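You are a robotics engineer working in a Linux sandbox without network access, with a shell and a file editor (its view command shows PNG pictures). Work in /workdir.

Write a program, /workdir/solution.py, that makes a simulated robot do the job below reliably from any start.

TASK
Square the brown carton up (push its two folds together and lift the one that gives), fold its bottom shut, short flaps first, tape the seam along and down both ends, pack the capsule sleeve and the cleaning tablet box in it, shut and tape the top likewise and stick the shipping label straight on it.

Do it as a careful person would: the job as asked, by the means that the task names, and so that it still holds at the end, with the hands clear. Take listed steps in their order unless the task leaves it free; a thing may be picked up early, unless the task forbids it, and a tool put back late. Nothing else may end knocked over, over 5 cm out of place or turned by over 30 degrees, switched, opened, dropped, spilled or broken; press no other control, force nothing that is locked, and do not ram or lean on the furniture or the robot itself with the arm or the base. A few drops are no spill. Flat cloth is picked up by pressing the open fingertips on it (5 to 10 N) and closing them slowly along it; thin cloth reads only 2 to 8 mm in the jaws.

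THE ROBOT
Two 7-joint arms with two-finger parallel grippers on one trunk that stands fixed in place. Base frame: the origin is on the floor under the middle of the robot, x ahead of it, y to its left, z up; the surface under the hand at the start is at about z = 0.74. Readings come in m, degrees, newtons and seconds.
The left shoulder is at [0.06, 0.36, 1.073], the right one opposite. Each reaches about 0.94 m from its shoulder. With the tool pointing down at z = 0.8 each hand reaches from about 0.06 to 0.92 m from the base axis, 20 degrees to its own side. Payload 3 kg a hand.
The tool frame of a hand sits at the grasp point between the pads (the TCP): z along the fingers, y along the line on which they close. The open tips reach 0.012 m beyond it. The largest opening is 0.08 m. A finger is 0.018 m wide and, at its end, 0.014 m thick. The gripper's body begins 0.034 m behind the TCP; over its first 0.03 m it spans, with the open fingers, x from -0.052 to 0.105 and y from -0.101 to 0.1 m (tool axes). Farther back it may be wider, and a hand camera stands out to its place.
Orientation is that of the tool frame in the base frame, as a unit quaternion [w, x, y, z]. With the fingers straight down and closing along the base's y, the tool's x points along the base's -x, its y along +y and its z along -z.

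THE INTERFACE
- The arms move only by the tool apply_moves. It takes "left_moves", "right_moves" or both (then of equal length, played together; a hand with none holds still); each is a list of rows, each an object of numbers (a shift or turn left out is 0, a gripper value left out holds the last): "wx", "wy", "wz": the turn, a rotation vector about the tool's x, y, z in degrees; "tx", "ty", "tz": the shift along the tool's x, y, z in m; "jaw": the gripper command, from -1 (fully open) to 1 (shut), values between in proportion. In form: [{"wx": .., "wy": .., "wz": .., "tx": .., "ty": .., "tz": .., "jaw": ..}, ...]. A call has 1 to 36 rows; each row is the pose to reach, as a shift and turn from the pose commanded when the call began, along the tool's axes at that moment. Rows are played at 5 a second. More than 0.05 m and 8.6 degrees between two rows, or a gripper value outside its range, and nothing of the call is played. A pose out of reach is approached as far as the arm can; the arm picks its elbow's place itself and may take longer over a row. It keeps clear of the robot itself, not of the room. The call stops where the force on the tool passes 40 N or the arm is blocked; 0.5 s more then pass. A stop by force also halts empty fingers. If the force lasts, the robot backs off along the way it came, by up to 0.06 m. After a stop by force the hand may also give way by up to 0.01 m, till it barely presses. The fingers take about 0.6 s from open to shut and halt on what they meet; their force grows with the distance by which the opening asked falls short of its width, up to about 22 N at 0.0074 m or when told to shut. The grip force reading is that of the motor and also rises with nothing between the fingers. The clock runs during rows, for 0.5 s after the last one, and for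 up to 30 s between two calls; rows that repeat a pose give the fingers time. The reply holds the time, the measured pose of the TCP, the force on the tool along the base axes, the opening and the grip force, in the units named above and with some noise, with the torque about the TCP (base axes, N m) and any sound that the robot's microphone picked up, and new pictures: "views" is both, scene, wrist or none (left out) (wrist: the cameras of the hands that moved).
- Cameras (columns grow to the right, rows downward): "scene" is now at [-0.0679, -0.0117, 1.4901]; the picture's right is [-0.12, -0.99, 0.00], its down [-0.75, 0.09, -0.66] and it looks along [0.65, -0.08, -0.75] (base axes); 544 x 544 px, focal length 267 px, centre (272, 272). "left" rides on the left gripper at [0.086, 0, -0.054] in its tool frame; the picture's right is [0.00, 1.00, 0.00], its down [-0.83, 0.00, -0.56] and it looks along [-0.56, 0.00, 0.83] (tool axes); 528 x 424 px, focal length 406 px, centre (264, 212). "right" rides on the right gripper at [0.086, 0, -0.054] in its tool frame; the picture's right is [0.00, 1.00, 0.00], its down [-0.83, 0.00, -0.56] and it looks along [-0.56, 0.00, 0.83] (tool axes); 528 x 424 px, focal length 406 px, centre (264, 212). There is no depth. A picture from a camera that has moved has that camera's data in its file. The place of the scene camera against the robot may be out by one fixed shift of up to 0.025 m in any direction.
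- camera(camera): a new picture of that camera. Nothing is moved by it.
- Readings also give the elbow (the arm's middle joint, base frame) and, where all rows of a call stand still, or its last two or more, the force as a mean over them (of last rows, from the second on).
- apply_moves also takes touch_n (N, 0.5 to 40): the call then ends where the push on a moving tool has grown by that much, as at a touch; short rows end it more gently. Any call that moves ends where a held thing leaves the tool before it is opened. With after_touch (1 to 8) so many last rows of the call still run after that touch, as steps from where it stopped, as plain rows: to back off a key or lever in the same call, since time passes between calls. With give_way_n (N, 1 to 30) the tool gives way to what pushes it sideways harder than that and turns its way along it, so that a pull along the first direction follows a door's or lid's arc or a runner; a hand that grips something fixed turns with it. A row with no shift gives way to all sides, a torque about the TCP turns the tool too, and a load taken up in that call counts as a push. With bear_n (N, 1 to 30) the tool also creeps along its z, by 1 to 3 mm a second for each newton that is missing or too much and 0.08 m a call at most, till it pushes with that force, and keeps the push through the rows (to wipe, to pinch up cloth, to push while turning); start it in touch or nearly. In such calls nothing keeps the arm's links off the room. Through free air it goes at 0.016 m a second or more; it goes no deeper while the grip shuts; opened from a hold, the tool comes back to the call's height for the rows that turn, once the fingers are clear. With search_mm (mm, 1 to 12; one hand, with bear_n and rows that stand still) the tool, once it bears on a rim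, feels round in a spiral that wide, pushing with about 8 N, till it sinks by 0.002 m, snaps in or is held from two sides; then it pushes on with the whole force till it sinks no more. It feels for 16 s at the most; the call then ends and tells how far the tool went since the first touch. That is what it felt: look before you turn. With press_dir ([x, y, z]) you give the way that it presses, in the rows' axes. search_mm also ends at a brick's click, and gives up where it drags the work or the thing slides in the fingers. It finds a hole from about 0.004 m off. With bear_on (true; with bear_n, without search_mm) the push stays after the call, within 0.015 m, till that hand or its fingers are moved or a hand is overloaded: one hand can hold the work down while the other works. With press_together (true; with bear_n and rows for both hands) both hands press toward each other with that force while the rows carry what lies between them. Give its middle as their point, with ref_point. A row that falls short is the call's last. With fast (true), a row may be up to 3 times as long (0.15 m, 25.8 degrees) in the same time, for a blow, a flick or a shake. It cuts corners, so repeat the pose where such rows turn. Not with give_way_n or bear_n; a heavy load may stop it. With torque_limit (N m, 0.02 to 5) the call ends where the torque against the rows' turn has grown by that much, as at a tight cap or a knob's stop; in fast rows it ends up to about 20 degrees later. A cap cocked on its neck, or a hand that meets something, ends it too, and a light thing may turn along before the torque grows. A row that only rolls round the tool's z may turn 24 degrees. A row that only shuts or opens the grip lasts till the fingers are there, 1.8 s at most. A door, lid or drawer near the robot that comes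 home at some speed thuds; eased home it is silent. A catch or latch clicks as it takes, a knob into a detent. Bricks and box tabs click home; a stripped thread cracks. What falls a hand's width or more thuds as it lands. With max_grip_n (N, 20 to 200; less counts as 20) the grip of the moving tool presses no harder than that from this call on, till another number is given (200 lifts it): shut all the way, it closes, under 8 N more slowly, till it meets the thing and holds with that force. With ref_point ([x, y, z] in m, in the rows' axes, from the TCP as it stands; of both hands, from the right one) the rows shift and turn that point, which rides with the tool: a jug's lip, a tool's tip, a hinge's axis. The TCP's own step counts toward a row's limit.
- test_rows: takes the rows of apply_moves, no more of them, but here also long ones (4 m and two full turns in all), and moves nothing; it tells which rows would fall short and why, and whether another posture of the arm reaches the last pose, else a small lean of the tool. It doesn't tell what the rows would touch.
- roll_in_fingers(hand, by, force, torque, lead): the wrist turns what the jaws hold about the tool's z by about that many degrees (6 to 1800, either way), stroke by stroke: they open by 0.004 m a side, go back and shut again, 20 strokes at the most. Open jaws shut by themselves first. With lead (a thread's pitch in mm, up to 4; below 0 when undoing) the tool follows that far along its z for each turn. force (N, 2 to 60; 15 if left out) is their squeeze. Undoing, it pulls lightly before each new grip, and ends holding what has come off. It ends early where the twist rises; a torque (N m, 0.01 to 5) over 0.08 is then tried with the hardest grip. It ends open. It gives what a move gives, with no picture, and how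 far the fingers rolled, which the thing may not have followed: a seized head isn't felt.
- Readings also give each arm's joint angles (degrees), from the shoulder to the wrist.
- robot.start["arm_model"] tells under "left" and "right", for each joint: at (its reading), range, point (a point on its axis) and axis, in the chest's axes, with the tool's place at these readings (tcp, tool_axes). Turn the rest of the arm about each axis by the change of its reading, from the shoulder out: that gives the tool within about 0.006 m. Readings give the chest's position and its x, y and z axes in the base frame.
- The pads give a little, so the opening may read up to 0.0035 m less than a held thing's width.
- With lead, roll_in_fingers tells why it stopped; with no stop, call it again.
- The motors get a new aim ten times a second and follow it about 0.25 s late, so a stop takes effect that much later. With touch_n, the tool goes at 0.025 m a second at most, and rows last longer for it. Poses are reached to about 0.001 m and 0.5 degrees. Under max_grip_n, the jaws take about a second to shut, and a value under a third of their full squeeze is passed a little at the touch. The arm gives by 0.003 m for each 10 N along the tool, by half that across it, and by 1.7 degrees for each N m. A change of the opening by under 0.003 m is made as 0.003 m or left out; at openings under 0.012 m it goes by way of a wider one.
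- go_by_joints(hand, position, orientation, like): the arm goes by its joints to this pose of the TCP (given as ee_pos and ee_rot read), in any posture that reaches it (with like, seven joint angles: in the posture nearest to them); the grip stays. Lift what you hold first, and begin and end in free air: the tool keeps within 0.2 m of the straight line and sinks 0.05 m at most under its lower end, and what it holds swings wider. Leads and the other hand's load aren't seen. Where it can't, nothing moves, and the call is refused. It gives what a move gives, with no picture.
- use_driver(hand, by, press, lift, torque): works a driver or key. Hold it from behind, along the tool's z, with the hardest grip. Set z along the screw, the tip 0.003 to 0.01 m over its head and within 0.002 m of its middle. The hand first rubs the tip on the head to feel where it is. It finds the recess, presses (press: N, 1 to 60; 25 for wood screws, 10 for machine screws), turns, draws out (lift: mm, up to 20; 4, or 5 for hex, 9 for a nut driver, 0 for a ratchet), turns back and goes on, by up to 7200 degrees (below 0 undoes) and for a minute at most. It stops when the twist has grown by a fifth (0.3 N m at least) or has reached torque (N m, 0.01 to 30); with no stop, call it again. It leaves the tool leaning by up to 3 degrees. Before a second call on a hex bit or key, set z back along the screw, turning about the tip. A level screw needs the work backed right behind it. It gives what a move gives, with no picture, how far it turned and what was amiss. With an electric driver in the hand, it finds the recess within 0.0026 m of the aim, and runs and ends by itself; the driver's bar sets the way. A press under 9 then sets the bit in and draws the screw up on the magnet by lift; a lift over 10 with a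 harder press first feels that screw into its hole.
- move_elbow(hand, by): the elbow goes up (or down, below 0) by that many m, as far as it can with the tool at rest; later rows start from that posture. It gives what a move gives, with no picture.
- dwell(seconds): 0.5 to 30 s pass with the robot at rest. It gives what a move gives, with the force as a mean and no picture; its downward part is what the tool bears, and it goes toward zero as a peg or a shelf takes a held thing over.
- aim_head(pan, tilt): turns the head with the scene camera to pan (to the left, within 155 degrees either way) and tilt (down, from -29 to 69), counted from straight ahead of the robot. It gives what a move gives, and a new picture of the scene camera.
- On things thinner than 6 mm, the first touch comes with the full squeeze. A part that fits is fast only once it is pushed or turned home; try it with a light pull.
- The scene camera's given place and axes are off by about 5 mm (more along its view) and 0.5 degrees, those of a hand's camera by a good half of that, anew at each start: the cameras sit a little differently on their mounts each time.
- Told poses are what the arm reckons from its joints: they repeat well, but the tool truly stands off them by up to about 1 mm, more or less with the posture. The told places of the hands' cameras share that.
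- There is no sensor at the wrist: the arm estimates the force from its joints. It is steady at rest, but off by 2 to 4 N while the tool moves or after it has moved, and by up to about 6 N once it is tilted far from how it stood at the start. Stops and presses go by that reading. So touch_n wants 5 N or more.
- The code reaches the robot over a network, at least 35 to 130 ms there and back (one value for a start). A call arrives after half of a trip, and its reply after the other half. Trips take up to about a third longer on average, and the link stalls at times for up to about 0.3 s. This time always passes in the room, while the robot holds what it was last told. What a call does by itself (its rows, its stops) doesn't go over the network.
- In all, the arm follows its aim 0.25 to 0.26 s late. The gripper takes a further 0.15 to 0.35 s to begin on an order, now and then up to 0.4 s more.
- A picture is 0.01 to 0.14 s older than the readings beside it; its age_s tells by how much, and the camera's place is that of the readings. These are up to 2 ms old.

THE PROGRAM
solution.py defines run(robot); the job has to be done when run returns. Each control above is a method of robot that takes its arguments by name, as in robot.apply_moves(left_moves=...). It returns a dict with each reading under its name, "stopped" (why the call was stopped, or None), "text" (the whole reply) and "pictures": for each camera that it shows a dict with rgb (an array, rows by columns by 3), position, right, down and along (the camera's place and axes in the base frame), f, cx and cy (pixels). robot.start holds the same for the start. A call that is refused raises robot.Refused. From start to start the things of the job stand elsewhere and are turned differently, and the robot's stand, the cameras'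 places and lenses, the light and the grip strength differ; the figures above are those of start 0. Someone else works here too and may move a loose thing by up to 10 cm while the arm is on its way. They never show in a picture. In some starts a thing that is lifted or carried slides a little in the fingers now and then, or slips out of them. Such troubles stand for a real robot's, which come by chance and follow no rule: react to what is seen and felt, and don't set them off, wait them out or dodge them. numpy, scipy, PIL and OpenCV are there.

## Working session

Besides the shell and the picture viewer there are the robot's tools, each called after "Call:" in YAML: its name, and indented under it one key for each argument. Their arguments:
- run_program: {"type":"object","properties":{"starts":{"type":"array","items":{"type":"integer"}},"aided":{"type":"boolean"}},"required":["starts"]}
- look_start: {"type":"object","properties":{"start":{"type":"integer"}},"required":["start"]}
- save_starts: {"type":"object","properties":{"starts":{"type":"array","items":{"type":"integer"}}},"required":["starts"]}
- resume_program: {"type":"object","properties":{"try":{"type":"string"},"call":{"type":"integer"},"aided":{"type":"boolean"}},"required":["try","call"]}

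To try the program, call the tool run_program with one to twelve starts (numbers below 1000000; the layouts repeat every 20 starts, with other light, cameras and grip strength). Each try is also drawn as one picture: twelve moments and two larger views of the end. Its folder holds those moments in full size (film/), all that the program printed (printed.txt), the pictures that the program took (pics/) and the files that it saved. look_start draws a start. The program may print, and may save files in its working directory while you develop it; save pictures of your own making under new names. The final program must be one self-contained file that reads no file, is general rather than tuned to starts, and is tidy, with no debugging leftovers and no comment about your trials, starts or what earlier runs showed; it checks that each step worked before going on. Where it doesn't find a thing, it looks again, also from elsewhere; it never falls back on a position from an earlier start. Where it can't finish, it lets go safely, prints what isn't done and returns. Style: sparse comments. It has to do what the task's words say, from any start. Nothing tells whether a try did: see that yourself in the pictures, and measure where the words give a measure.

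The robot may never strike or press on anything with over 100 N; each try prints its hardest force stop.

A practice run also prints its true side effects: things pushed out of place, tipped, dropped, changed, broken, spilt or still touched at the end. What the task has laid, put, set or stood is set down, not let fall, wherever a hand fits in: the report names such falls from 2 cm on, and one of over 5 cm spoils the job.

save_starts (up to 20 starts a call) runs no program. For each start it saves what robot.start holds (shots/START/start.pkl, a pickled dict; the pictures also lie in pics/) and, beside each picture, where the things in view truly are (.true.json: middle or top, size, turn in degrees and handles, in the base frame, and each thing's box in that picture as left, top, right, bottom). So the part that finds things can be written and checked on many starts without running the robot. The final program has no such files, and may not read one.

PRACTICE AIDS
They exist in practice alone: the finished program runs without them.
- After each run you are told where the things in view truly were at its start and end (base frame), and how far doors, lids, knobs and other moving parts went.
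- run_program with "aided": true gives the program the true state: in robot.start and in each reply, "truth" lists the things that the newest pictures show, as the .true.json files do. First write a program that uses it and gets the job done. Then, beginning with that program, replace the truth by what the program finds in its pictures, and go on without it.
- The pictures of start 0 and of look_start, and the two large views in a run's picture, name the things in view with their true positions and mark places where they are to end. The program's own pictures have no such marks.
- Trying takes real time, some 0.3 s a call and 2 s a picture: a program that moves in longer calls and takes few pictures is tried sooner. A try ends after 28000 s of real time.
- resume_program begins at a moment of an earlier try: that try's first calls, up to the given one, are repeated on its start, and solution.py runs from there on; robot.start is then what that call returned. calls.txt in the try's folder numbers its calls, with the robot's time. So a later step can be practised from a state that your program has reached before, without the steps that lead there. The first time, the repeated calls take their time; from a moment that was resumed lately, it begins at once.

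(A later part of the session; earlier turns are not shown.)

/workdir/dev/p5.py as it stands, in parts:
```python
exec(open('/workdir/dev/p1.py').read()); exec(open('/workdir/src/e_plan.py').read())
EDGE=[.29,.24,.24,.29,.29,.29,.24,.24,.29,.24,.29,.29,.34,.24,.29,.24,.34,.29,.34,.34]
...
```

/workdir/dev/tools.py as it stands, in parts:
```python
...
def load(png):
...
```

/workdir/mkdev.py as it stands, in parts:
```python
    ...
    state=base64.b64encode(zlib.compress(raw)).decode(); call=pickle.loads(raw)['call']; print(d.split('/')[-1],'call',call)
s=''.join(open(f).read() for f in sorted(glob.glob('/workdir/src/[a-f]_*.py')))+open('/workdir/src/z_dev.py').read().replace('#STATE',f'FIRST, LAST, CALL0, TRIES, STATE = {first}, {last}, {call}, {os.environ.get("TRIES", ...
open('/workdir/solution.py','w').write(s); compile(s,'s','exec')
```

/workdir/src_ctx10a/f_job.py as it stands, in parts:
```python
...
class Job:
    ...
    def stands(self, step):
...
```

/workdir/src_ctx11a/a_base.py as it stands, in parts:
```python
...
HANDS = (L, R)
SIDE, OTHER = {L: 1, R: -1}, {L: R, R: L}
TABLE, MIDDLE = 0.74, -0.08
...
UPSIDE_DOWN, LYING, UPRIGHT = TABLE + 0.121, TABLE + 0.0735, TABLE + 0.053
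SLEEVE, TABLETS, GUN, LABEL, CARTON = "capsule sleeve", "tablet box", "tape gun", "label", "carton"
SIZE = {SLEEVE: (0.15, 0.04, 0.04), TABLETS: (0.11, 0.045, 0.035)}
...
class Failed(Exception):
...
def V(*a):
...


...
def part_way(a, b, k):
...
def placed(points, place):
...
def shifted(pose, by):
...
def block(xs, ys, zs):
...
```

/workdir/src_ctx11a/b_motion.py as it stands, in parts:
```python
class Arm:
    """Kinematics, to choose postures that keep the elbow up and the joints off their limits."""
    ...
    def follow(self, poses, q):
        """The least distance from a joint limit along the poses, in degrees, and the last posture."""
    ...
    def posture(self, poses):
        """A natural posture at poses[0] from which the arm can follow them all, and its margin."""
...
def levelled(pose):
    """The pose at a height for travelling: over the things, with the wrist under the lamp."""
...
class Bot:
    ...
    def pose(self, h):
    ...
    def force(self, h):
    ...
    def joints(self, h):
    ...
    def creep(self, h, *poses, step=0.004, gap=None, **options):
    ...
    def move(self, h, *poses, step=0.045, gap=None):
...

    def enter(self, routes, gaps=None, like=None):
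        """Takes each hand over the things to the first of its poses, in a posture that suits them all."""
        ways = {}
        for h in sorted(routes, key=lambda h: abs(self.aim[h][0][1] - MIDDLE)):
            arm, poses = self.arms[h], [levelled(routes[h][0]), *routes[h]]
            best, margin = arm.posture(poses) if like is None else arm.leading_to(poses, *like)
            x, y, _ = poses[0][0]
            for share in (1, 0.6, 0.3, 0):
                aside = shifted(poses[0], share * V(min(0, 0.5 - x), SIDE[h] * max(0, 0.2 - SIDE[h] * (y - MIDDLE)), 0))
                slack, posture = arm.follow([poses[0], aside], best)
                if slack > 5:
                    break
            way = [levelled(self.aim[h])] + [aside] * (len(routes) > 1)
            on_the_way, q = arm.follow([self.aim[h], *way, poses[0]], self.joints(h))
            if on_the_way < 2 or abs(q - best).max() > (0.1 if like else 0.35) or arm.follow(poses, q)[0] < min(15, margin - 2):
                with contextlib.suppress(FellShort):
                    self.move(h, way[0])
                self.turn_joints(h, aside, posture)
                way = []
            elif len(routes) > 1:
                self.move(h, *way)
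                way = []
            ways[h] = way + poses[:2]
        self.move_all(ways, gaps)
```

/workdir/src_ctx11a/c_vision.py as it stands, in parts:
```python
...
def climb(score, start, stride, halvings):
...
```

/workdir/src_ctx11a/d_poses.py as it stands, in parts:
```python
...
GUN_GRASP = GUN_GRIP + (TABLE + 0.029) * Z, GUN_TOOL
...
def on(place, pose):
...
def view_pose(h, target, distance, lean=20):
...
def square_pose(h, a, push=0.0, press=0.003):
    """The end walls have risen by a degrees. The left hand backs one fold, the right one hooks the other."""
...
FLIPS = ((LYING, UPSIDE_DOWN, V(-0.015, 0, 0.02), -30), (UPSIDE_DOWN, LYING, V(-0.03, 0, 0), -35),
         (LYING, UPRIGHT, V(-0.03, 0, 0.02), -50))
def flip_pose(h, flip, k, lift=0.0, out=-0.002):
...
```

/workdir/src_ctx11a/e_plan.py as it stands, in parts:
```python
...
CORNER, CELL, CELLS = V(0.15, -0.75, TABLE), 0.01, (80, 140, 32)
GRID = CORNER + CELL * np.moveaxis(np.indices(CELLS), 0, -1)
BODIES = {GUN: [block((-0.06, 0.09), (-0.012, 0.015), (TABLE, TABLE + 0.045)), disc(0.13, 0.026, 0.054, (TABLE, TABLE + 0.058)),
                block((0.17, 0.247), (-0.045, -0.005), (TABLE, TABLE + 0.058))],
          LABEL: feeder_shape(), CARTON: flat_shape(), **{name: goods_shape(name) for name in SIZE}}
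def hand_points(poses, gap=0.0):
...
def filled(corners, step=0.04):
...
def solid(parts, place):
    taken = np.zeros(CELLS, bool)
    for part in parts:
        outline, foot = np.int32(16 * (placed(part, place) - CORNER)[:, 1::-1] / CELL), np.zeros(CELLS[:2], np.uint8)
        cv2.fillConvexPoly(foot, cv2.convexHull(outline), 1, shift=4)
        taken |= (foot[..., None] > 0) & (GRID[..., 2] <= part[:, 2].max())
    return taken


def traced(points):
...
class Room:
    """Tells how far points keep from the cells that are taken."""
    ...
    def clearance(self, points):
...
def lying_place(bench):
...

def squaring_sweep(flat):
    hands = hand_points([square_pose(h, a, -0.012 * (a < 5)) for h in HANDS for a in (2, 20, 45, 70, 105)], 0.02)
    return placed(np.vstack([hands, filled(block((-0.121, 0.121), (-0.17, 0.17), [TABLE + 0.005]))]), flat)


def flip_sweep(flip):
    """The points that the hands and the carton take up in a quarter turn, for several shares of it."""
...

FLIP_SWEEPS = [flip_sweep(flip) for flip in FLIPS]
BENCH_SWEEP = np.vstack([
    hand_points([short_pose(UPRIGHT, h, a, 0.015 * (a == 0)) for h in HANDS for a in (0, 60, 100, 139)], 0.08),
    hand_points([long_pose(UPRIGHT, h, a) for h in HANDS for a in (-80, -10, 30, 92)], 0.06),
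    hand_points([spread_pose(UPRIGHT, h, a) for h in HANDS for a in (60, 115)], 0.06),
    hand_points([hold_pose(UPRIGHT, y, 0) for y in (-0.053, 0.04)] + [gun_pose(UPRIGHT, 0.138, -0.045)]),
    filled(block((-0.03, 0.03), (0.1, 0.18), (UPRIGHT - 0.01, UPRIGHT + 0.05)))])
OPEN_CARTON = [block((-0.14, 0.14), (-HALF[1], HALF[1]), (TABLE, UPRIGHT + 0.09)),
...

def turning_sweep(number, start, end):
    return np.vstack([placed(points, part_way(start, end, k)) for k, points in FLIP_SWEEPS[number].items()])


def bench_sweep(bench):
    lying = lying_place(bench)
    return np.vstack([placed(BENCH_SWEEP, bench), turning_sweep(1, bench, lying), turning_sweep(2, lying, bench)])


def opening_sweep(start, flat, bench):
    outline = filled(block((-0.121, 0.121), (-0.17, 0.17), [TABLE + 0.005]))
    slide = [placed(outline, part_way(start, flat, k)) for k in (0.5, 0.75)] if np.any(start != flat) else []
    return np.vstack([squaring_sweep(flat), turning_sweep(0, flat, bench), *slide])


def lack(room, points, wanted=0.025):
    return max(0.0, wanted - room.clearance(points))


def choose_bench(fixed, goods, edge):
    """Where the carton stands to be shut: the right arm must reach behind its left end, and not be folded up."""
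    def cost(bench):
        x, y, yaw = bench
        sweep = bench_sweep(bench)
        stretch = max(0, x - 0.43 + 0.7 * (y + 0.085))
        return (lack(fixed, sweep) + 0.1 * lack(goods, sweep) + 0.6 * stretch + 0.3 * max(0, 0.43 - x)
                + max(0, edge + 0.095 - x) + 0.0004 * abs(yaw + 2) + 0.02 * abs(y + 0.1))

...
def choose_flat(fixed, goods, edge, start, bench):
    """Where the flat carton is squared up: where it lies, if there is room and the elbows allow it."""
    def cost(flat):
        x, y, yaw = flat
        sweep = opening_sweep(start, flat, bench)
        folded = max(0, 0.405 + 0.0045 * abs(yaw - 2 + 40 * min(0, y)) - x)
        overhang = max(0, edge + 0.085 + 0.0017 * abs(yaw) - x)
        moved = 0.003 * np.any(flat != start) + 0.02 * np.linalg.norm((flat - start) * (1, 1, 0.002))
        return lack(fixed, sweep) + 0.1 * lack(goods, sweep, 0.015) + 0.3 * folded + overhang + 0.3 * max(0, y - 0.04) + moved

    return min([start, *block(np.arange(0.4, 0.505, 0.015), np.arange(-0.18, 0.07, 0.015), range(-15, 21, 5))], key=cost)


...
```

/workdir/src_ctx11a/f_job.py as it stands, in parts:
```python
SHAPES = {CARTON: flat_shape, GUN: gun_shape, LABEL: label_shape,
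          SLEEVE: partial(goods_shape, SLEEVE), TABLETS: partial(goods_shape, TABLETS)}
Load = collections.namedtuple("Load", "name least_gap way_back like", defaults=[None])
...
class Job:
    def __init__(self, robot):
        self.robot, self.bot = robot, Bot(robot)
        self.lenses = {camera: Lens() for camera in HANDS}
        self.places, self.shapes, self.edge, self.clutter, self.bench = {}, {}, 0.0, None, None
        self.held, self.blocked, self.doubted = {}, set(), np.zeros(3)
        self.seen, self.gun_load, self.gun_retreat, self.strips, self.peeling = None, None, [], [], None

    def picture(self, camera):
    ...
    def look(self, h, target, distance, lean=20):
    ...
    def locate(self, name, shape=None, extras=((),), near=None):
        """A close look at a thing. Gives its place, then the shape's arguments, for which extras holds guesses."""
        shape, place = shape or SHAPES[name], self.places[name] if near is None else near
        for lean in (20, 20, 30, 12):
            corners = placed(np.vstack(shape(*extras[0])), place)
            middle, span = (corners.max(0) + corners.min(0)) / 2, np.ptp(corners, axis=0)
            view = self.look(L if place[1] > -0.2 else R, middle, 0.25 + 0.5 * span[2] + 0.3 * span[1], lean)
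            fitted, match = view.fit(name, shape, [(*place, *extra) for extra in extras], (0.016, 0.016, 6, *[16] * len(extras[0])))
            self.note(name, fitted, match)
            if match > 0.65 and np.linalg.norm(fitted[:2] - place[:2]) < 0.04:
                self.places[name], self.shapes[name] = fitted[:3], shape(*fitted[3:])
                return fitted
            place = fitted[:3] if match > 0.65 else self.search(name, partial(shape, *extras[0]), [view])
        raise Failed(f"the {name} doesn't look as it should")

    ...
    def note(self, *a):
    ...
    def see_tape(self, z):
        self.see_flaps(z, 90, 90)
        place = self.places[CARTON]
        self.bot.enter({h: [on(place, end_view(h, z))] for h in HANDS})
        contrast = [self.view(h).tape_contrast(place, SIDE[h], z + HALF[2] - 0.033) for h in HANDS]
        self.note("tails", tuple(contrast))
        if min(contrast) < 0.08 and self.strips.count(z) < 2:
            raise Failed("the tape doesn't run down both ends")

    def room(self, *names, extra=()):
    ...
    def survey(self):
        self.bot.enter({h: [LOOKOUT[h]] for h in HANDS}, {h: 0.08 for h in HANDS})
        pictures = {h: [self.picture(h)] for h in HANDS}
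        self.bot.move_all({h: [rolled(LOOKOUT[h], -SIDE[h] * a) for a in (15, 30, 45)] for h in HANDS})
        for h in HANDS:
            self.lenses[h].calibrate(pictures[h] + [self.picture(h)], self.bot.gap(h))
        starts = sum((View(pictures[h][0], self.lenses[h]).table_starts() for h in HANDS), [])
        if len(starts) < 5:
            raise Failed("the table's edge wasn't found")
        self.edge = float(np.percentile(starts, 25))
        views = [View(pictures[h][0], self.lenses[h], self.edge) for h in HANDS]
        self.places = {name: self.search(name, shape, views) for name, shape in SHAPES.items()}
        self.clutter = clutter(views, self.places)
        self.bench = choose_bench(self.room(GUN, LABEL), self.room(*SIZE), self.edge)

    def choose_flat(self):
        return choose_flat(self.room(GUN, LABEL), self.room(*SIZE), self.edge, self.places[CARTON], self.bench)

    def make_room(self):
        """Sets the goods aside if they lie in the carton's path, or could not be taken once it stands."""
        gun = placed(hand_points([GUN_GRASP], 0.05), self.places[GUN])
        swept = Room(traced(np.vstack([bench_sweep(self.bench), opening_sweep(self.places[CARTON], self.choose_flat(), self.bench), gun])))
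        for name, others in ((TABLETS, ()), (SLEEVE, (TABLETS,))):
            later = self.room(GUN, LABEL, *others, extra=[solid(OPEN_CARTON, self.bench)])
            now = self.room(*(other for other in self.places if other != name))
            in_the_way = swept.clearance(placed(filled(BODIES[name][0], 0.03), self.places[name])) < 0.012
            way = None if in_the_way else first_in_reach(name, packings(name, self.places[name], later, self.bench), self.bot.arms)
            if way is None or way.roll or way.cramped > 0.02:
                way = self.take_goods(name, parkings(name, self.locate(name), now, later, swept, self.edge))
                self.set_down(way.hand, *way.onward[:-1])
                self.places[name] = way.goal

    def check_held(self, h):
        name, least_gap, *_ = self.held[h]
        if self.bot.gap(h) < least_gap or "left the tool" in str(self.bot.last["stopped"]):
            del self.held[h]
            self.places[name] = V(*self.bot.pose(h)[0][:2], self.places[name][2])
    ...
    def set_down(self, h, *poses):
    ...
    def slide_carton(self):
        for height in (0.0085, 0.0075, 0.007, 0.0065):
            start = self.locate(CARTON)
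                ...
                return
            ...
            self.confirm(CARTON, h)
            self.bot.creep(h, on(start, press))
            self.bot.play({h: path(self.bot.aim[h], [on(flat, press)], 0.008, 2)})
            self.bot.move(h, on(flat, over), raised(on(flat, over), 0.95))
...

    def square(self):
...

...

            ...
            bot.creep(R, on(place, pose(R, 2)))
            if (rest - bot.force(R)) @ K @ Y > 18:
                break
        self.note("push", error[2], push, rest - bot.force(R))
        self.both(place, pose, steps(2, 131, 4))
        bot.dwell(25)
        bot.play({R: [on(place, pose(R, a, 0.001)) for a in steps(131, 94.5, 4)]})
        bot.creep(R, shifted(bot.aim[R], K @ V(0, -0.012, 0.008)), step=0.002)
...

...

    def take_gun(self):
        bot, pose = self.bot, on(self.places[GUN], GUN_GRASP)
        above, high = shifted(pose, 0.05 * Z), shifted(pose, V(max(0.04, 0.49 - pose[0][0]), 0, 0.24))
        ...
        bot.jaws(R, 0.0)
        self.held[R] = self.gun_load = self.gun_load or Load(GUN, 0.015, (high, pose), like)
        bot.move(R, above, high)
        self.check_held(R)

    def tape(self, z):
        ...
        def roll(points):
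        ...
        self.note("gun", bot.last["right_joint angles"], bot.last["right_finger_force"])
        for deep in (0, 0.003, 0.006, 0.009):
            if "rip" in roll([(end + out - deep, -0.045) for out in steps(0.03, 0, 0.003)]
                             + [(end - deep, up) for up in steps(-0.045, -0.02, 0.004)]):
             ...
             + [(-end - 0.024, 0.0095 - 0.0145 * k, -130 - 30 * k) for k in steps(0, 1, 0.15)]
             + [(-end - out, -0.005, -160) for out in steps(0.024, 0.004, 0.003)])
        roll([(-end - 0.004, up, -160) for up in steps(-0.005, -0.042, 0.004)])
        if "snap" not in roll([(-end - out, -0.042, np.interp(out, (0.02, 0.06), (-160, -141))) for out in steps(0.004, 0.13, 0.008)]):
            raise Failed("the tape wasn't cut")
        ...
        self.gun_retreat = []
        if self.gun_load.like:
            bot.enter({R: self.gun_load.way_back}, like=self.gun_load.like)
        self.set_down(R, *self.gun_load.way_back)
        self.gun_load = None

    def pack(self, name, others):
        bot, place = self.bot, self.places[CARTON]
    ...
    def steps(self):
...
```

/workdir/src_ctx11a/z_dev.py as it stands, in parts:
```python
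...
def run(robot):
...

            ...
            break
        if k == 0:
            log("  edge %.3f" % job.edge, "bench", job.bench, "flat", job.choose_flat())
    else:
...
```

```bash
cd /workdir && python - <<'E'
def sub(f,a,b,n=1):
    s=open(f).read(); assert s.count(a)>=1,(f,a); open(f,'w').write(s.replace(a,b) if n==0 else s.replace(a,b,n))
f='src/e_plan.py'
sub(f,'''BENCH_SWEEP = np.vstack([
    hand_points([short_pose''','''BENCH_SWEEPS = [
    FLIP_SWEEPS[0][1],
    hand_points([short_pose''')
sub(f,'''(UPRIGHT - 0.01, UPRIGHT + 0.05)))])''','''(UPRIGHT - 0.01, UPRIGHT + 0.05)))]''')
sub(f,'''def turning_sweep(number, start, end):
    return np.vstack([placed(points, part_way(start, end, k)) for k, points in FLIP_SWEEPS[number].items()])


def bench_sweep(bench):
    lying = lying_place(bench)
    return np.vstack([placed(BENCH_SWEEP, bench), turning_sweep(1, bench, lying), turning_sweep(2, lying, bench)])


def opening_sweep(start, flat, bench):
    outline = filled(block((-0.121, 0.121), (-0.17, 0.17), [TABLE + 0.005]))
    slide = [placed(outline, part_way(start, flat, k)) for k in (0.5, 0.75)] if np.any(start != flat) else []
    return np.vstack([squaring_sweep(flat), turning_sweep(0, flat, bench), *slide])


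def lack(room, points, wanted=0.025):
    return max(0.0, wanted - room.clearance(points))
''','''def turning_sweeps(number, start, end):
    return [placed(points, part_way(start, end, k)) for k, points in FLIP_SWEEPS[number].items()]


def bench_sweeps(bench):
    lying = lying_place(bench)
    return [*(placed(points, bench) for points in BENCH_SWEEPS), *turning_sweeps(1, bench, lying), *turning_sweeps(2, lying, bench)]


def opening_sweeps(start, flat, bench):
    slide = [placed(FLAT_POINTS, part_way(start, flat, k)) for k in (0.5, 0.75, 1)] * bool(np.any(start != flat))
    return [placed(SQUARING_SWEEP, flat), *turning_sweeps(0, flat, bench)[:-1], *slide]


def lack(room, points, wanted=0.025):
    return max(0.0, wanted - room.clearance(points))


def crowding(room, sweeps):
    return 40 * sum(lack(room, points) ** 2 for points in sweeps)
''')
sub(f,'''def squaring_sweep(flat):
    hands = hand_points([square_pose(h, a, -0.012 * (a < 5)) for h in HANDS for a in (2, 20, 45, 70, 105)], 0.02)
    return placed(np.vstack([hands, filled(block((-0.121, 0.121), (-0.17, 0.17), [TABLE + 0.005]))]), flat)


''','')
sub(f,'''FLIP_SWEEPS = [''','''FLAT_POINTS = filled(block((-0.121, 0.121), (-0.17, 0.17), [TABLE + 0.005]))
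SQUARING_SWEEP = np.vstack([hand_points([square_pose(h, a, -0.012 * (a < 5)) for a in (2, 20, 45, 70, 105)], 0.046 * (h == R)) for h in HANDS])
FLIP_SWEEPS = [''')
sub(f,'''        sweep = bench_sweep(bench)
''','''        sweeps = bench_sweeps(bench)
''')
sub(f,'''(lack(fixed, sweep) + 0.1 * lack(goods, sweep) + 0.6''','''(crowding(fixed, sweeps) + 0.1 * lack(goods, np.vstack(sweeps)) + 0.6''')
sub(f,'''        sweep = opening_sweep(start, flat, bench)
''','''        sweeps = opening_sweeps(start, flat, bench)
''')
sub(f,'''        return lack(fixed, sweep) + 0.1 * lack(goods, sweep, 0.015) + 0.3 * folded + overhang + 0.3 * max(0, y - 0.04) + moved''',
'''        return (crowding(fixed, sweeps) + 0.1 * lack(goods, np.vstack(sweeps), 0.015) + 0.3 * folded + overhang
                + 0.3 * max(0, y - 0.04) + moved)''')
sub('src/f_job.py','np.vstack([bench_sweep(self.bench), opening_sweep(self.places[CARTON], self.choose_flat(), self.bench), gun])','np.vstack([*bench_sweeps(self.bench), *opening_sweeps(self.places[CARTON], self.choose_flat(), self.bench), gun])')
E
cat > dev/p2.py <<'E'
import pickle,glob,sys,time
exec(''.join(open(f).read() for f in sorted(glob.glob('/workdir/src/[a-f]_*.py'))))
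np.set_printoptions(precision=3,suppress=True,linewidth=200)
S=pickle.load(open('/workdir/dev/surv.pkl','rb'))
for i in (map(int,sys.argv[1:]) if sys.argv[1:] else S):
    job=Job.__new__(Job); job.__dict__.update(S[i]); t=time.time()
    fixed=job.room(GUN,LABEL)
    job.bench=bench=choose_bench(fixed, job.room(*SIZE), job.edge); flat=job.choose_flat(); start=job.places[CARTON]
    c=lambda sw:' '.join('%d'%min(99,1000*fixed.clearance(p)) for p in sw)
    print(i,'bench',bench,c(bench_sweeps(bench)),'| flat',flat,'*' if np.any(flat!=start) else '',c(opening_sweeps(start,flat,bench)),'%.1fs'%(time.time()-t))
E
python dev/p2.py
```

```text
0 bench [ 0.435 -0.17  -2.   ] 30 29 99 99 99 93 83 99 73 17 61 87 68 10 | flat [ 0.43  -0.165  5.   ] * 38 78 99 77 80 76 73 1.9s
1 bench [ 0.43 -0.05  1.  ] 30 19 88 74 99 99 53 99 85 19 25 66 61 5 | flat [ 0.475 -0.015 20.   ] * 27 19 99 87 52 57 57 1.8s
2 bench [ 0.44 -0.17 -2.  ] 41 18 65 48 99 71 54 97 79 20 32 68 56 17 | flat [ 0.475 -0.18  20.   ] * 20 22 96 94 47 61 53 1.7s
3 bench [ 0.42 -0.07 -2.  ] 39 56 99 94 99 99 93 99 83 23 52 99 81 22 | flat [0.43 0.03 0.  ] * 44 77 99 86 31 24 38 1.7s
4 bench [ 0.42 -0.11 -2.  ] 22 46 99 99 99 99 78 97 62 13 47 87 59 10 | flat [ 0.43  -0.075 10.   ] * 29 62 93 66 35 30 26 1.7s
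5 bench [ 0.43 -0.11 -2.  ] 53 82 91 76 99 99 99 99 99 29 99 99 98 26 | flat [ 0.445 -0.15   0.   ] * 26 72 99 99 58 74 90 1.7s
6 bench [ 0.43 -0.13 -2.  ] 53 34 82 67 99 99 84 99 92 32 56 99 86 33 | flat [ 0.43  -0.135  5.   ] * 28 69 97 92 86 79 83 1.8s
7 bench [ 0.455 -0.13  -2.   ] 22 18 55 37 99 71 46 92 82 22 18 63 57 5 | flat [  0.46  -0.12 -15.  ] * 11 10 81 85 41 43 44 1.7s
8 bench [ 0.42 -0.05 -2.  ] 22 51 99 99 99 99 89 99 73 14 66 99 70 8 | flat [ 0.415 -0.015  5.   ] * 58 86 99 83 75 84 89 1.7s
9 bench [ 0.43 -0.11  4.  ] 22 35 59 41 99 99 75 99 73 17 50 86 69 17 | flat [ 0.4   -0.075  5.   ] * 26 80 99 70 71 58 45 1.8s
10 bench [ 0.43 -0.1  -2.  ] 31 73 99 85 99 99 99 99 71 18 87 99 68 18 | flat [ 0.446 -0.121  0.   ]  26 67 99 80 1.8s
11 bench [ 0.43 -0.15 -2.  ] 31 73 99 85 99 99 99 99 77 20 87 99 75 18 | flat [ 0.447 -0.173  0.25 ]  22 65 99 87 1.7s
12 bench [ 0.43 -0.1  -2.  ] 60 79 99 99 99 99 99 99 99 36 99 99 99 45 | flat [ 0.499 -0.051 10.   ]  47 99 99 99 1.7s
13 bench [ 0.435 -0.14  -2.   ] 22 23 87 72 99 86 63 99 79 18 34 74 65 10 | flat [ 0.49  -0.135 15.   ] * 21 18 97 82 68 67 54 1.9s
14 bench [ 0.43 -0.1  -2.  ] 31 73 99 85 99 99 99 99 71 18 87 99 68 18 | flat [ 0.448 -0.117  0.   ]  27 67 99 79 1.8s
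15 bench [ 0.455 -0.14   1.   ] 20 18 55 37 99 60 45 93 75 16 16 57 50 5 | flat [ 0.49  -0.135 15.   ] * 5 4 82 74 32 34 28 1.6s
16 bench [ 0.425 -0.05  -5.   ] 33 39 99 99 99 99 71 99 79 17 44 87 74 17 | flat [ 0.46  -0.015 -5.   ] * 22 53 99 80 49 61 63 1.7s
17 bench [ 0.43 -0.11 -2.  ] 31 48 82 67 99 99 86 91 62 27 53 81 61 25 | flat [ 0.415 -0.09   5.   ] * 27 66 85 69 72 81 90 1.9s
18 bench [ 0.465 -0.16  -2.   ] 51 67 99 99 99 99 99 99 95 32 81 99 90 32 | flat [ 0.488 -0.197  6.5  ]  16 58 92 92 1.8s
19 bench [ 0.42 -0.07 -2.  ] 29 48 99 99 99 99 86 99 70 14 53 96 69 13 | flat [ 0.43  -0.045  5.   ] * 25 69 99 71 25 39 55 1.8s
```

```bash
cd /workdir && cat > dev/p3.py <<'E'
import pickle,glob,sys,time
exec(''.join(open(f).read() for f in sorted(glob.glob('/workdir/src/[a-f]_*.py'))))
np.set_printoptions(precision=3,suppress=True,linewidth=200)
S=pickle.load(open('/workdir/dev/surv.pkl','rb'))
st=pickle.load(open('/workdir/runs/100_start121/state14.pkl','rb'))
arms={h:Arm(st['start']['arm_model'][h],np.array(st['start']['chest position'])) for h in HANDS}
for i in map(int,sys.argv[1:]):
    job=Job.__new__(Job); job.__dict__.update(S[i]); fixed=job.room(GUN,LABEL)
    rooms={'gun':Room(solid(BODIES[GUN],job.places[GUN])),'feeder':Room(solid(BODIES[LABEL],job.places[LABEL])),'clutter':Room(job.clutter)}
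    job.bench=bench=choose_bench(fixed, job.room(*SIZE), job.edge); start=job.places[CARTON]
    res=sorted(((crowding(fixed,opening_sweeps(start,flat,bench)),tuple(flat)) for flat in block(np.arange(0.38, 0.58, 0.01), np.arange(-0.2, -0.05, 0.0075), range(-30, 36, 5))))
    for c,flat in res[:10]:
        flat=V(*flat); sw=opening_sweeps(start,flat,bench)
        m=[arms[h].posture([on(flat,square_pose(h,a)) for a in (2,45,90,131)])[1] for h in HANDS]
        m+=[arms[h].posture([on(part_way(flat,bench,k),flip_pose(h,FLIPS[0],k,0.01)) for k in (0,0.3,0.6,1)])[1] for h in HANDS]
        print(i,'%.4f'%c,flat,{n:[int(1000*r.clearance(s)) for s in sw[:2]] for n,r in rooms.items()},np.round(m))
E
python dev/p3.py 15 7
```

```text
15 0.0000 [ 0.38  -0.095 35.   ] {'gun': [28, 28], 'feeder': [81, 64], 'clutter': [160, 148]} [ -1.  20. -17.  38.]
15 0.0000 [ 0.38  -0.087 35.   ] {'gun': [35, 29], 'feeder': [76, 59], 'clutter': [160, 155]} [ -1.  21. -22.  38.]
15 0.0000 [ 0.38 -0.08 35.  ] {'gun': [42, 33], 'feeder': [72, 53], 'clutter': [160, 160]} [ -1.  22. -26.  38.]
15 0.0000 [ 0.38  -0.072 35.   ] {'gun': [49, 38], 'feeder': [68, 48], 'clutter': [160, 158]} [ -1.  23. -31.  38.]
15 0.0000 [ 0.38  -0.065 35.   ] {'gun': [56, 39], 'feeder': [65, 43], 'clutter': [160, 156]} [ -0.  24. -36.  38.]
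15 0.0000 [ 0.39 -0.08 35.  ] {'gun': [46, 28], 'feeder': [64, 47], 'clutter': [151, 150]} [ -0.  23. -36.  38.]
15 0.0000 [ 0.39  -0.087 35.   ] {'gun': [40, 23], 'feeder': [68, 52], 'clutter': [151, 151]} [ -1.  23. -31.  38.]
15 0.0001 [ 0.38  -0.057 35.   ] {'gun': [63, 40], 'feeder': [62, 38], 'clutter': [160, 155]} [ -0.  24. -41.  38.]
15 0.0002 [ 0.38 -0.08 30.  ] {'gun': [28, 40], 'feeder': [61, 48], 'clutter': [179, 150]} [ -0.  21. -81.  35.]
15 0.0002 [ 0.38  -0.102 35.   ] {'gun': [22, 24], 'feeder': [85, 70], 'clutter': [160, 140]} [ -1.  19. -13.  38.]
7 0.0000 [ 0.38  -0.102 35.   ] {'gun': [27, 26], 'feeder': [45, 83], 'clutter': [182, 130]} [ -1.  19. -13.  38.]
7 0.0000 [ 0.38  -0.095 35.   ] {'gun': [33, 30], 'feeder': [39, 77], 'clutter': [180, 138]} [ -1.  20. -17.  38.]
7 0.0000 [ 0.38  -0.087 35.   ] {'gun': [40, 34], 'feeder': [33, 70], 'clutter': [179, 145]} [ -1.  21. -22.  38.]
7 0.0000 [ 0.39  -0.095 35.   ] {'gun': [37, 25], 'feeder': [32, 73], 'clutter': [171, 138]} [ -1.  22. -26.  38.]
7 0.0002 [ 0.39  -0.102 35.   ] {'gun': [31, 22], 'feeder': [36, 80], 'clutter': [173, 130]} [ -1.  21. -22.  38.]
7 0.0004 [ 0.4   -0.095 35.   ] {'gun': [42, 21], 'feeder': [24, 71], 'clutter': [162, 138]} [ -0.  23. -35.  38.]
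7 0.0006 [ 0.39  -0.087 35.   ] {'gun': [44, 29], 'feeder': [28, 66], 'clutter': [169, 145]} [ -1.  23. -31.  38.]
7 0.0008 [ 0.39 -0.11 35.  ] {'gun': [24, 20], 'feeder': [41, 88], 'clutter': [175, 123]} [ -1.  20. -17.  38.]
7 0.0009 [ 0.38 -0.11 35.  ] {'gun': [20, 23], 'feeder': [49, 91], 'clutter': [184, 123]} [  -1.   19. -145.   38.]
7 0.0009 [ 0.38 -0.08 35.  ] {'gun': [46, 38], 'feeder': [27, 63], 'clutter': [177, 153]} [ -1.  22. -26.  38.]
```

```bash
cd /workdir && sed -i 's/for c,flat in res\[:10\]:/for c,flat in [r for r in res if 0.405+0.0045*abs(r[1][2]-2+40*min(0,r[1][1]))-r[1][0]<0.02][:12]:/' dev/p3.py && python dev/p3.py 15 7
```

```text
15 0.0319 [ 0.49  -0.132 15.   ] {'gun': [5, 5], 'feeder': [4, 36], 'clutter': [129, 72]} [15. 32. 23. 37.]
15 0.0405 [ 0.51 -0.14 35.  ] {'gun': [28, 17], 'feeder': [19, 86], 'clutter': [40, 35]} [  6.  36. -74.  38.]
15 0.0423 [ 0.51  -0.132 35.   ] {'gun': [31, 23], 'feeder': [11, 81], 'clutter': [37, 32]} [  6.  37. -70.  38.]
15 0.0459 [ 0.49 -0.14 15.  ] {'gun': [5, -2], 'feeder': [11, 40], 'clutter': [129, 65]} [16. 31. 22. 37.]
15 0.0495 [ 0.49  -0.125 15.   ] {'gun': [5, 5], 'feeder': [-4, 32], 'clutter': [129, 76]} [15. 32. 23. 37.]
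15 0.0505 [ 0.47 -0.14 25.  ] {'gun': [21, -8], 'feeder': [15, 86], 'clutter': [117, 80]} [ 7. 30. -2. 37.]
15 0.0511 [ 0.51  -0.147 35.   ] {'gun': [25, 14], 'feeder': [25, 92], 'clutter': [42, 38]} [  7.  35. -74.  38.]
15 0.0512 [ 0.46  -0.125 20.   ] {'gun': [-9, 14], 'feeder': [-6, 70], 'clutter': [144, 85]} [ 7. 28. 10. 37.]
15 0.0526 [ 0.49 -0.14 20.  ] {'gun': [21, -8], 'feeder': [13, 55], 'clutter': [116, 70]} [12. 33. 12. 37.]
15 0.0531 [ 0.48  -0.117 15.   ] {'gun': [-10, 18], 'feeder': [-9, 34], 'clutter': [139, 86]} [13. 31. 23. 37.]
15 0.0532 [ 0.49  -0.147 20.   ] {'gun': [20, -8], 'feeder': [19, 60], 'clutter': [116, 63]} [12. 32. 11. 37.]
15 0.0535 [ 0.47  -0.147 25.   ] {'gun': [21, -8], 'feeder': [22, 91], 'clutter': [119, 72]} [ 7. 29. -6. 37.]
7 0.0107 [ 0.5   -0.117 30.   ] {'gun': [30, 13], 'feeder': [14, 57], 'clutter': [94, 43]} [  6.  37. -19.  38.]
7 0.0116 [ 0.49  -0.117 30.   ] {'gun': [29, 11], 'feeder': [14, 60], 'clutter': [102, 53]} [  5.  35. -26.  38.]
7 0.0171 [ 0.56  -0.117  5.   ] {'gun': [31, 18], 'feeder': [11, 13], 'clutter': [79, 16]} [37. 41. 26. 37.]
7 0.0176 [ 0.51  -0.125 30.   ] {'gun': [30, 13], 'feeder': [15, 63], 'clutter': [90, 33]} [  8.  38. -17.  38.]
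7 0.0188 [ 0.56 -0.11  5.  ] {'gun': [31, 18], 'feeder': [11, 11], 'clutter': [81, 16]} [37. 41. 26. 37.]
7 0.0191 [ 0.56  -0.125  5.   ] {'gun': [31, 11], 'feeder': [11, 17], 'clutter': [78, 16]} [37. 41. 26. 37.]
7 0.0195 [ 0.56 -0.11  0.  ] {'gun': [8, 20], 'feeder': [20, 11], 'clutter': [65, 18]} [42. 39. 26. 37.]
7 0.0196 [ 0.56  -0.102  5.   ] {'gun': [33, 19], 'feeder': [11, 11], 'clutter': [82, 16]} [36. 42. 26. 37.]
7 0.0201 [ 0.5  -0.11 30.  ] {'gun': [36, 20], 'feeder': [4, 50], 'clutter': [91, 43]} [  6.  38. -15.  38.]
7 0.0203 [  0.53   -0.095 -25.   ] {'gun': [19, 62], 'feeder': [18, 12], 'clutter': [25, 26]} [54. 22. 26. 21.]
7 0.0208 [  0.53   -0.102 -25.   ] {'gun': [14, 58], 'feeder': [22, 15], 'clutter': [24, 26]} [54. 22. 26. 20.]
7 0.0212 [ 0.5   -0.125 30.   ] {'gun': [26, 3], 'feeder': [21, 64], 'clutter': [97, 43]} [  7.  36. -23.  38.]
```

```bash
cd /workdir && python - <<'E'
def sub(f,a,b,n=1):
    s=open(f).read(); assert s.count(a)>=1,(f,a); open(f,'w').write(s.replace(a,b) if n==0 else s.replace(a,b,n))
f='src/b_motion.py'
sub(f,'''    def enter(self, routes''','''    def drawn_in(self, h, pose, posture):
        """The pose moved toward the arm's own shoulder as far as this posture allows, and the posture there."""
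        x, y, _ = pose[0]
        for share in (1, 0.6, 0.3, 0):
            near = shifted(pose, share * V(min(0, 0.5 - x), SIDE[h] * max(0, 0.2 - SIDE[h] * (y - MIDDLE)), 0))
            slack, q = self.arms[h].follow([pose, near], posture)
            if slack > 5:
                break
        return near, q

    def enter(self, routes''')
sub(f,'''            x, y, _ = poses[0][0]
            for share in (1, 0.6, 0.3, 0):
                aside = shifted(poses[0], share * V(min(0, 0.5 - x), SIDE[h] * max(0, 0.2 - SIDE[h] * (y - MIDDLE)), 0))
                slack, posture = arm.follow([poses[0], aside], best)
                if slack > 5:
                    break
''','''            aside, posture = self.drawn_in(h, poses[0], best)
''')
sub(f,'''                    self.move(h, way[0])
''','''                    self.move(h, way[0])
                    if way[0][0][0] > 0.52:
                        self.move(h, self.drawn_in(h, way[0], self.joints(h))[0])
''')
f='src/f_job.py'
sub(f,'''view = self.look(L if place[1] > -0.2 else R, middle''','''view = self.look(L if place[1] > (-0.2 if place[0] < 0.55 else -0.03) else R, middle''')
sub(f,'''        self.bench = choose_bench(self.room(GUN, LABEL), self.room(*SIZE), self.edge)

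    def choose_flat(self):
        return choose_flat(self.room(GUN, LABEL), self.room(*SIZE), self.edge, self.places[CARTON], self.bench)

    def make_room(self):
        """Sets the goods aside if they lie in the carton's path, or could not be taken once it stands."""
        gun = placed(hand_points([GUN_GRASP], 0.05), self.places[GUN])
        swept = Room(traced(np.vstack([*bench_sweeps(self.bench), *opening_sweeps(self.places[CARTON], self.choose_flat(), self.bench), gun])))
''','''
    def choose_flat(self):
        return choose_flat(self.room(GUN, LABEL), self.room(*SIZE), self.edge, self.places[CARTON], self.bench)

    def plan_path(self):
        """Chooses the carton's spot. Gives the points that it and the hands pass on the way there, and at work there."""
        self.bench = choose_bench(self.room(GUN, LABEL), self.room(*SIZE), self.edge)
        return np.vstack(opening_sweeps(self.places[CARTON], self.choose_flat(), self.bench)), np.vstack(bench_sweeps(self.bench))

    def make_room(self):
        """Sets things aside if they lie in the carton's path, or could not be taken once it stands."""
        sweeps = self.plan_path()
        if self.room(GUN, LABEL).clearance(sweeps[0]) < 0.014 and not self.gun_shifted:
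            self.locate(GUN)
            self.take_gun(-0.03 * Y)
            self.gun_shifted = True
            self.put_gun_down()
            self.locate(GUN)
            sweeps = self.plan_path()
        swept = Room(traced(np.vstack([*sweeps, placed(hand_points([GUN_GRASP], 0.05), self.places[GUN])])))
''')
sub(f,'''    def take_gun(self):
''','''    def take_gun(self, shift=0):
''')
sub(f,'''Load(GUN, 0.015, (high, pose), like)
        bot.move(R, above, high)
        self.check_held(R)
''','''Load(GUN, 0.015, (shifted(high, shift), shifted(pose, shift)), like)
        bot.move(R, above, high)
        self.check_held(R)

    def put_gun_down(self):
        if self.gun_load.like:
            self.bot.enter({R: self.gun_load.way_back}, like=self.gun_load.like)
        self.set_down(R, *self.gun_load.way_back)
        self.gun_load = None
''')
sub(f,'''        if self.gun_load.like:
            bot.enter({R: self.gun_load.way_back}, like=self.gun_load.like)
        self.set_down(R, *self.gun_load.way_back)
        self.gun_load = None

    def pack''','''        self.put_gun_down()

    def pack''')
sub(f,'''        self.seen, self.gun_load, self.gun_retreat, self.strips, self.peeling = None, None, [], [], None
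''','''        self.seen, self.strips, self.peeling = None, [], None
        self.gun_load, self.gun_retreat, self.gun_shifted = None, [], False
''')
sub(f,'''            self.bot.creep(h, on(start, press))
''','''            self.bot.creep(h, on(start, press), touch_n=20)
''')
sub(f,'''            if (rest - bot.force(R)) @ K @ Y > 18:
                break
        self.note("push", error[2], push, rest - bot.force(R))
''','''            if (rest - bot.force(R)) @ K @ Y > 18:
                break
        else:
            raise Failed("the fingers missed the folds")
        self.note("push", error[2], push, rest - bot.force(R))
''')
sub(f,'''        for deep in (0, 0.003, 0.006, 0.009):
''','''        press = np.interp(bot.last["right_finger_force"], (24, 40), (0.005, 0.002)) + 0.003 * self.strips.count(z)
        for deep in press + V(0, 0.003, 0.006):
''')
sub(f,'''             + [(-end - out, -0.005, -160) for out in steps(0.024, 0.004, 0.003)])
        roll([(-end - 0.004, up, -160) for up in steps(-0.005, -0.042, 0.004)])
''','''             + [(-end - out, -0.005, -160) for out in steps(0.024, 0.004 - press / 2, 0.003)])
        roll([(-end - 0.004 + press / 2, up, -160) for up in steps(-0.005, -0.042, 0.004)])
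''')
sub(f,'min(contrast) < 0.08 and self.strips.count(z) < 2','min(contrast) < 0.14 and self.strips.count(z) < 3')
sub('src/z_dev.py','''        if k == 0:
''','''        if k == 1:
''')
E
cat > dev/p4.py <<'E'
import pickle,glob,sys,time
exec(''.join(open(f).read() for f in sorted(glob.glob('/workdir/src/[a-f]_*.py'))))
np.set_printoptions(precision=3,suppress=True,linewidth=200)
S=pickle.load(open('/workdir/dev/surv.pkl','rb'))
st=pickle.load(open('/workdir/runs/100_start121/state14.pkl','rb'))
arms={h:Arm(st['start']['arm_model'][h],np.array(st['start']['chest position'])) for h in HANDS}
for i in S:
    s=f'{i} '
    for name,place in S[i]['places'].items():
        corners = placed(np.vstack(SHAPES[name]()), place)
        middle, span = (corners.max(0) + corners.min(0)) / 2, np.ptp(corners, axis=0)
        h=L if place[1] > (-0.2 if place[0] < 0.55 else -0.03) else R
        p=view_pose(h,middle,0.25 + 0.5 * span[2] + 0.3 * span[1])
        q,m=arms[h].posture([levelled(p),p])
        s+=f'| {name[:3]} {h[0]} {m:.0f} J4={np.degrees(q[3]):.0f} z{p[0][2]:.2f} '
    print(s)
for i in (7,15):
    job=Job.__new__(Job); job.__dict__.update(S[i]); job.places=dict(job.places); job.places[GUN]=job.places[GUN]+(0,-0.03,0)
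    fixed=job.room(GUN,LABEL); job.plan_path(); flat=job.choose_flat(); start=job.places[CARTON]
    c=lambda sw:' '.join('%d'%min(99,1000*fixed.clearance(p)) for p in sw)
    print(i,'bench',job.bench,c(bench_sweeps(job.bench)),'| flat',flat,c(opening_sweeps(start,flat,job.bench)))
    print(Room(job.clutter).clearance(placed(hand_points([GUN_GRASP],0.05),job.places[GUN])),Room(job.clutter).clearance(placed(np.vstack(BODIES[GUN]),job.places[GUN])))
E
python dev/p4.py
```

```text
0 | car l 61 J4=111 z1.01 | tap r 44 J4=126 z0.97 | lab l 46 J4=126 z1.00 | cap r 51 J4=86 z0.98 | tab r 67 J4=103 z0.96 
1 | car l 35 J4=138 z1.02 | tap r 13 J4=156 z0.98 | lab l 31 J4=140 z1.00 | cap l 59 J4=111 z0.98 | tab r 57 J4=113 z0.97 
2 | car r 17 J4=155 z1.01 | tap r 26 J4=143 z0.97 | lab l 27 J4=145 z1.01 | cap r 62 J4=108 z0.98 | tab r 55 J4=115 z0.97 
3 | car l 37 J4=136 z1.02 | tap r 32 J4=138 z0.97 | lab l 64 J4=108 z1.00 | cap l 59 J4=94 z0.98 | tab r 49 J4=121 z0.97 
4 | car l 46 J4=127 z1.02 | tap r 39 J4=131 z0.97 | lab l 59 J4=113 z1.01 | cap l 21 J4=148 z0.96 | tab r 66 J4=103 z0.96 
5 | car r 21 J4=151 z1.01 | tap r 31 J4=139 z0.98 | lab l 57 J4=92 z1.00 | cap l 48 J4=121 z0.95 | tab r 67 J4=103 z0.97 
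6 | car l 54 J4=119 z1.02 | tap r 45 J4=125 z0.97 | lab l 23 J4=150 z1.01 | cap r 66 J4=105 z0.98 | tab r 47 J4=122 z0.96 
7 | car l 54 J4=119 z1.01 | tap r 19 J4=150 z0.98 | lab l 26 J4=146 z1.00 | cap l 64 J4=107 z0.98 | tab r 60 J4=110 z0.97 
8 | car l 38 J4=135 z1.01 | tap r 36 J4=135 z0.98 | lab l 53 J4=118 z1.00 | cap l 61 J4=110 z0.98 | tab r 50 J4=85 z0.97 
9 | car l 48 J4=124 z1.00 | tap r 23 J4=147 z0.98 | lab l 46 J4=125 z1.00 | cap r 56 J4=115 z0.98 | tab r 56 J4=113 z0.95 
10 | car l 56 J4=117 z1.00 | tap r 32 J4=139 z0.98 | lab l 57 J4=115 z1.00 | cap l 49 J4=120 z0.95 | tab r 64 J4=106 z0.97 
11 | car l 65 J4=108 z1.00 | tap r 35 J4=136 z0.98 | lab l 58 J4=113 z1.00 | cap l 32 J4=138 z0.98 | tab r 63 J4=107 z0.97 
12 | car l 54 J4=119 z1.01 | tap r 51 J4=119 z0.97 | lab l 67 J4=102 z1.01 | cap r 49 J4=84 z0.98 | tab r 59 J4=94 z0.97 
13 | car l 45 J4=128 z1.01 | tap r 21 J4=150 z0.99 | lab l 43 J4=129 z1.00 | cap r 67 J4=103 z0.98 | tab r 59 J4=111 z0.97 
14 | car l 55 J4=117 z1.00 | tap r 32 J4=139 z0.98 | lab l 57 J4=115 z1.00 | cap l 51 J4=86 z0.98 | tab r 57 J4=113 z0.97 
15 | car l 54 J4=118 z1.01 | tap r 19 J4=151 z0.98 | lab l 39 J4=134 z1.01 | cap l 65 J4=100 z0.98 | tab r 56 J4=114 z0.96 
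16 | car l 51 J4=122 z1.02 | tap r 36 J4=134 z0.97 | lab l 55 J4=117 z1.00 | cap l 47 J4=82 z0.98 | tab r 64 J4=99 z0.97 
17 | car l 53 J4=119 z1.01 | tap r 43 J4=128 z0.97 | lab l 58 J4=93 z1.01 | cap l 40 J4=129 z0.95 | tab r 64 J4=106 z0.97 
18 | car l 62 J4=97 z1.01 | tap r 50 J4=120 z0.97 | lab l 63 J4=98 z1.00 | cap l 34 J4=136 z0.96 | tab r 55 J4=90 z0.96 
19 | car l 52 J4=121 z1.02 | tap r 41 J4=130 z0.98 | lab l 44 J4=128 z1.01 | cap l 53 J4=88 z0.98 | tab r 55 J4=90 z0.96 
7 bench [ 0.45 -0.13 -2.  ] 38 18 59 41 99 72 47 92 83 21 21 64 59 17 | flat [ 0.46  -0.135 20.   ] 9 20 92 86 67 61 56
-0.026155376820147926 0.047254831164817046
15 bench [ 0.445 -0.14  -2.   ] 24 18 63 45 99 61 52 92 75 17 25 61 51 10 | flat [ 0.49  -0.135 20.   ] 11 16 85 75 62 58 46
-0.01152351733889617 0.057067068774624585
```

```bash
cd /workdir && python - <<'E'
def sub(f,a,b,n=1):
    s=open(f).read(); assert s.count(a)>=1,(f,a); open(f,'w').write(s.replace(a,b) if n==0 else s.replace(a,b,n))
f='src/e_plan.py'
sub(f,'''    return min([start, *block(np.arange(0.4, 0.505, 0.015), np.arange(-0.18, 0.07, 0.015), range(-15, 21, 5))], key=cost)
''','''    rough = sorted([start, *block(np.arange(0.4, 0.505, 0.015), np.arange(-0.18, 0.07, 0.015), range(-15, 21, 5))], key=cost)
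    return max((climb(lambda flat: -cost(flat), flat, (0.007, 0.007, 2), 2) for flat in rough[:8]), key=lambda result: result[1])[0]
''')
sub(f,'''                + 0.3 * max(0, y - 0.04) + moved)''','''                + 0.3 * max(0, y - 0.04) + 0.01 * max(0, abs(yaw) - 20) + max(0, x - 0.51) + moved)''')
sub(f,'''(GRID[..., 2] <= part[:, 2].max())''','''(GRID[..., 2] < part[:, 2].max() + CELL / 2)''')
E
python dev/p2.py; python dev/p4.py | tail -4; python - <<'E'
import json,glob
for i in (7,15,13,1,2):
    for f in sorted(glob.glob(f'/workdir/shots/{i}/pics/*.true.json')):
        d=json.load(open(f)); d=d if isinstance(d,list) else d.get('things',d)
        g=[t for t in d if 'shirt' in t['name']]
        if g: print(i,g[0]); break
E
```

```text
0 bench [ 0.435 -0.17  -2.   ] 30 29 99 99 99 93 83 99 73 17 61 87 68 10 | flat [ 0.431 -0.169  3.   ] * 33 74 99 78 80 80 78 1.8s
1 bench [ 0.455 -0.05   4.   ] 44 10 70 54 99 99 34 85 77 16 17 54 54 10 | flat [0.411 0.008 7.   ] * 20 50 94 84 47 52 58 1.8s
2 bench [ 0.465 -0.17   1.   ] 42 18 40 23 99 70 50 94 78 19 18 60 56 18 | flat [ 0.471 -0.172 20.   ] * 23 23 94 92 51 68 57 1.8s
3 bench [ 0.42 -0.07 -5.  ] 37 58 99 94 99 99 95 99 75 14 52 99 71 25 | flat [ 0.434  0.027 -4.   ] * 31 82 99 83 32 29 27 1.9s
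4 bench [ 0.42 -0.11 -2.  ] 22 46 99 99 99 99 78 97 62 13 47 87 59 10 | flat [ 0.442 -0.082 13.   ] * 24 49 89 66 35 30 27 2.0s
5 bench [ 0.43 -0.1  -2.  ] 43 84 91 76 99 99 99 99 99 25 99 99 93 26 | flat [ 0.43  -0.136  4.   ] * 35 75 99 99 68 88 99 1.9s
6 bench [ 0.43 -0.13 -2.  ] 44 34 82 67 99 99 84 99 84 22 56 99 78 33 | flat [ 0.422 -0.142  4.   ] * 24 65 95 87 88 78 80 1.9s
7 bench [ 0.455 -0.12   4.   ] 22 12 55 37 99 64 42 92 77 16 11 59 54 10 | flat [  0.464  -0.122 -17.   ] * 21 11 81 89 39 40 40 2.0s
8 bench [ 0.42 -0.05 -2.  ] 17 51 99 99 99 99 89 99 65 14 66 99 61 8 | flat [ 0.408 -0.01   3.   ] * 62 88 99 75 78 86 89 2.0s
9 bench [ 0.44 -0.11  4.  ] 21 28 51 32 99 94 62 99 73 12 38 74 63 11 | flat [ 0.404 -0.075  5.   ] * 24 72 99 70 71 58 45 1.9s
10 bench [ 0.42 -0.08 -2.  ] 24 85 99 94 99 99 99 99 66 17 99 99 59 16 | flat [ 0.446 -0.121  0.   ]  26 61 99 73 1.8s
11 bench [ 0.42 -0.13 -2.  ] 33 85 99 94 99 99 99 99 70 17 99 99 64 17 | flat [ 0.447 -0.173  0.25 ]  22 58 99 79 1.9s
12 bench [ 0.43 -0.1  -2.  ] 55 79 99 99 99 99 99 99 99 27 99 99 99 45 | flat [ 0.499 -0.051 10.   ]  47 99 99 99 1.9s
13 bench [ 0.45 -0.13 -2.  ] 26 18 74 58 99 72 55 99 75 17 25 69 59 10 | flat [ 0.407 -0.101  7.   ] * 17 49 97 74 59 48 38 1.8s
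14 bench [ 0.42 -0.08 -2.  ] 24 85 99 94 99 99 99 99 66 17 99 99 59 16 | flat [ 0.448 -0.117  0.   ]  27 61 99 73 1.8s
15 bench [ 0.455 -0.13  -2.   ] 19 8 55 37 99 51 43 88 71 11 14 54 45 -12 | flat [ 0.386 -0.127 -2.   ] * 19 54 84 76 22 35 48 1.9s
16 bench [ 0.42 -0.05 -5.  ] 30 39 99 99 99 99 73 99 72 20 44 87 67 20 | flat [ 0.459 -0.015 -7.   ] * 24 48 99 79 49 60 66 2.0s
17 bench [ 0.43 -0.11 -2.  ] 31 48 82 67 99 99 86 91 62 22 53 81 61 24 | flat [ 0.408 -0.093  6.   ] * 24 65 84 68 73 82 91 2.0s
18 bench [ 0.465 -0.16  -2.   ] 43 67 99 99 99 99 99 99 88 22 81 99 82 32 | flat [ 0.488 -0.197  6.5  ]  16 58 92 83 2.2s
19 bench [ 0.42 -0.07 -2.  ] 29 48 99 99 99 99 86 99 70 14 53 96 65 13 | flat [ 0.455 -0.048  9.   ] * 24 56 84 66 27 38 52 2.2s
7 bench [ 0.465 -0.14   1.   ] 43 18 47 28 99 80 48 82 76 19 22 64 58 13 | flat [ 0.453 -0.128 20.   ] 13 18 93 87 64 55 47
-0.026155376820147926 0.047254831164817046
15 bench [ 0.455 -0.14   1.   ] 20 18 55 37 99 60 48 93 75 16 18 60 50 6 | flat [ 0.393 -0.12   5.   ] 10 52 89 73 63 59 40
-0.01152351733889617 0.057067068774624585
7 {'name': 'folded orange t-shirt', 'centre': [0.472, -0.635, 0.791], 'size': [0.189, 0.229, 0.021], 'yaw': -90.0, 'tilt': 0, 'foot_top_z': [0.779, 0.804]}
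2 {'name': 'folded orange t-shirt', 'centre': [0.471, -0.735, 0.791], 'size': [0.189, 0.229, 0.021], 'yaw': -90.0, 'tilt': 0, 'foot_top_z': [0.779, 0.804]}
```

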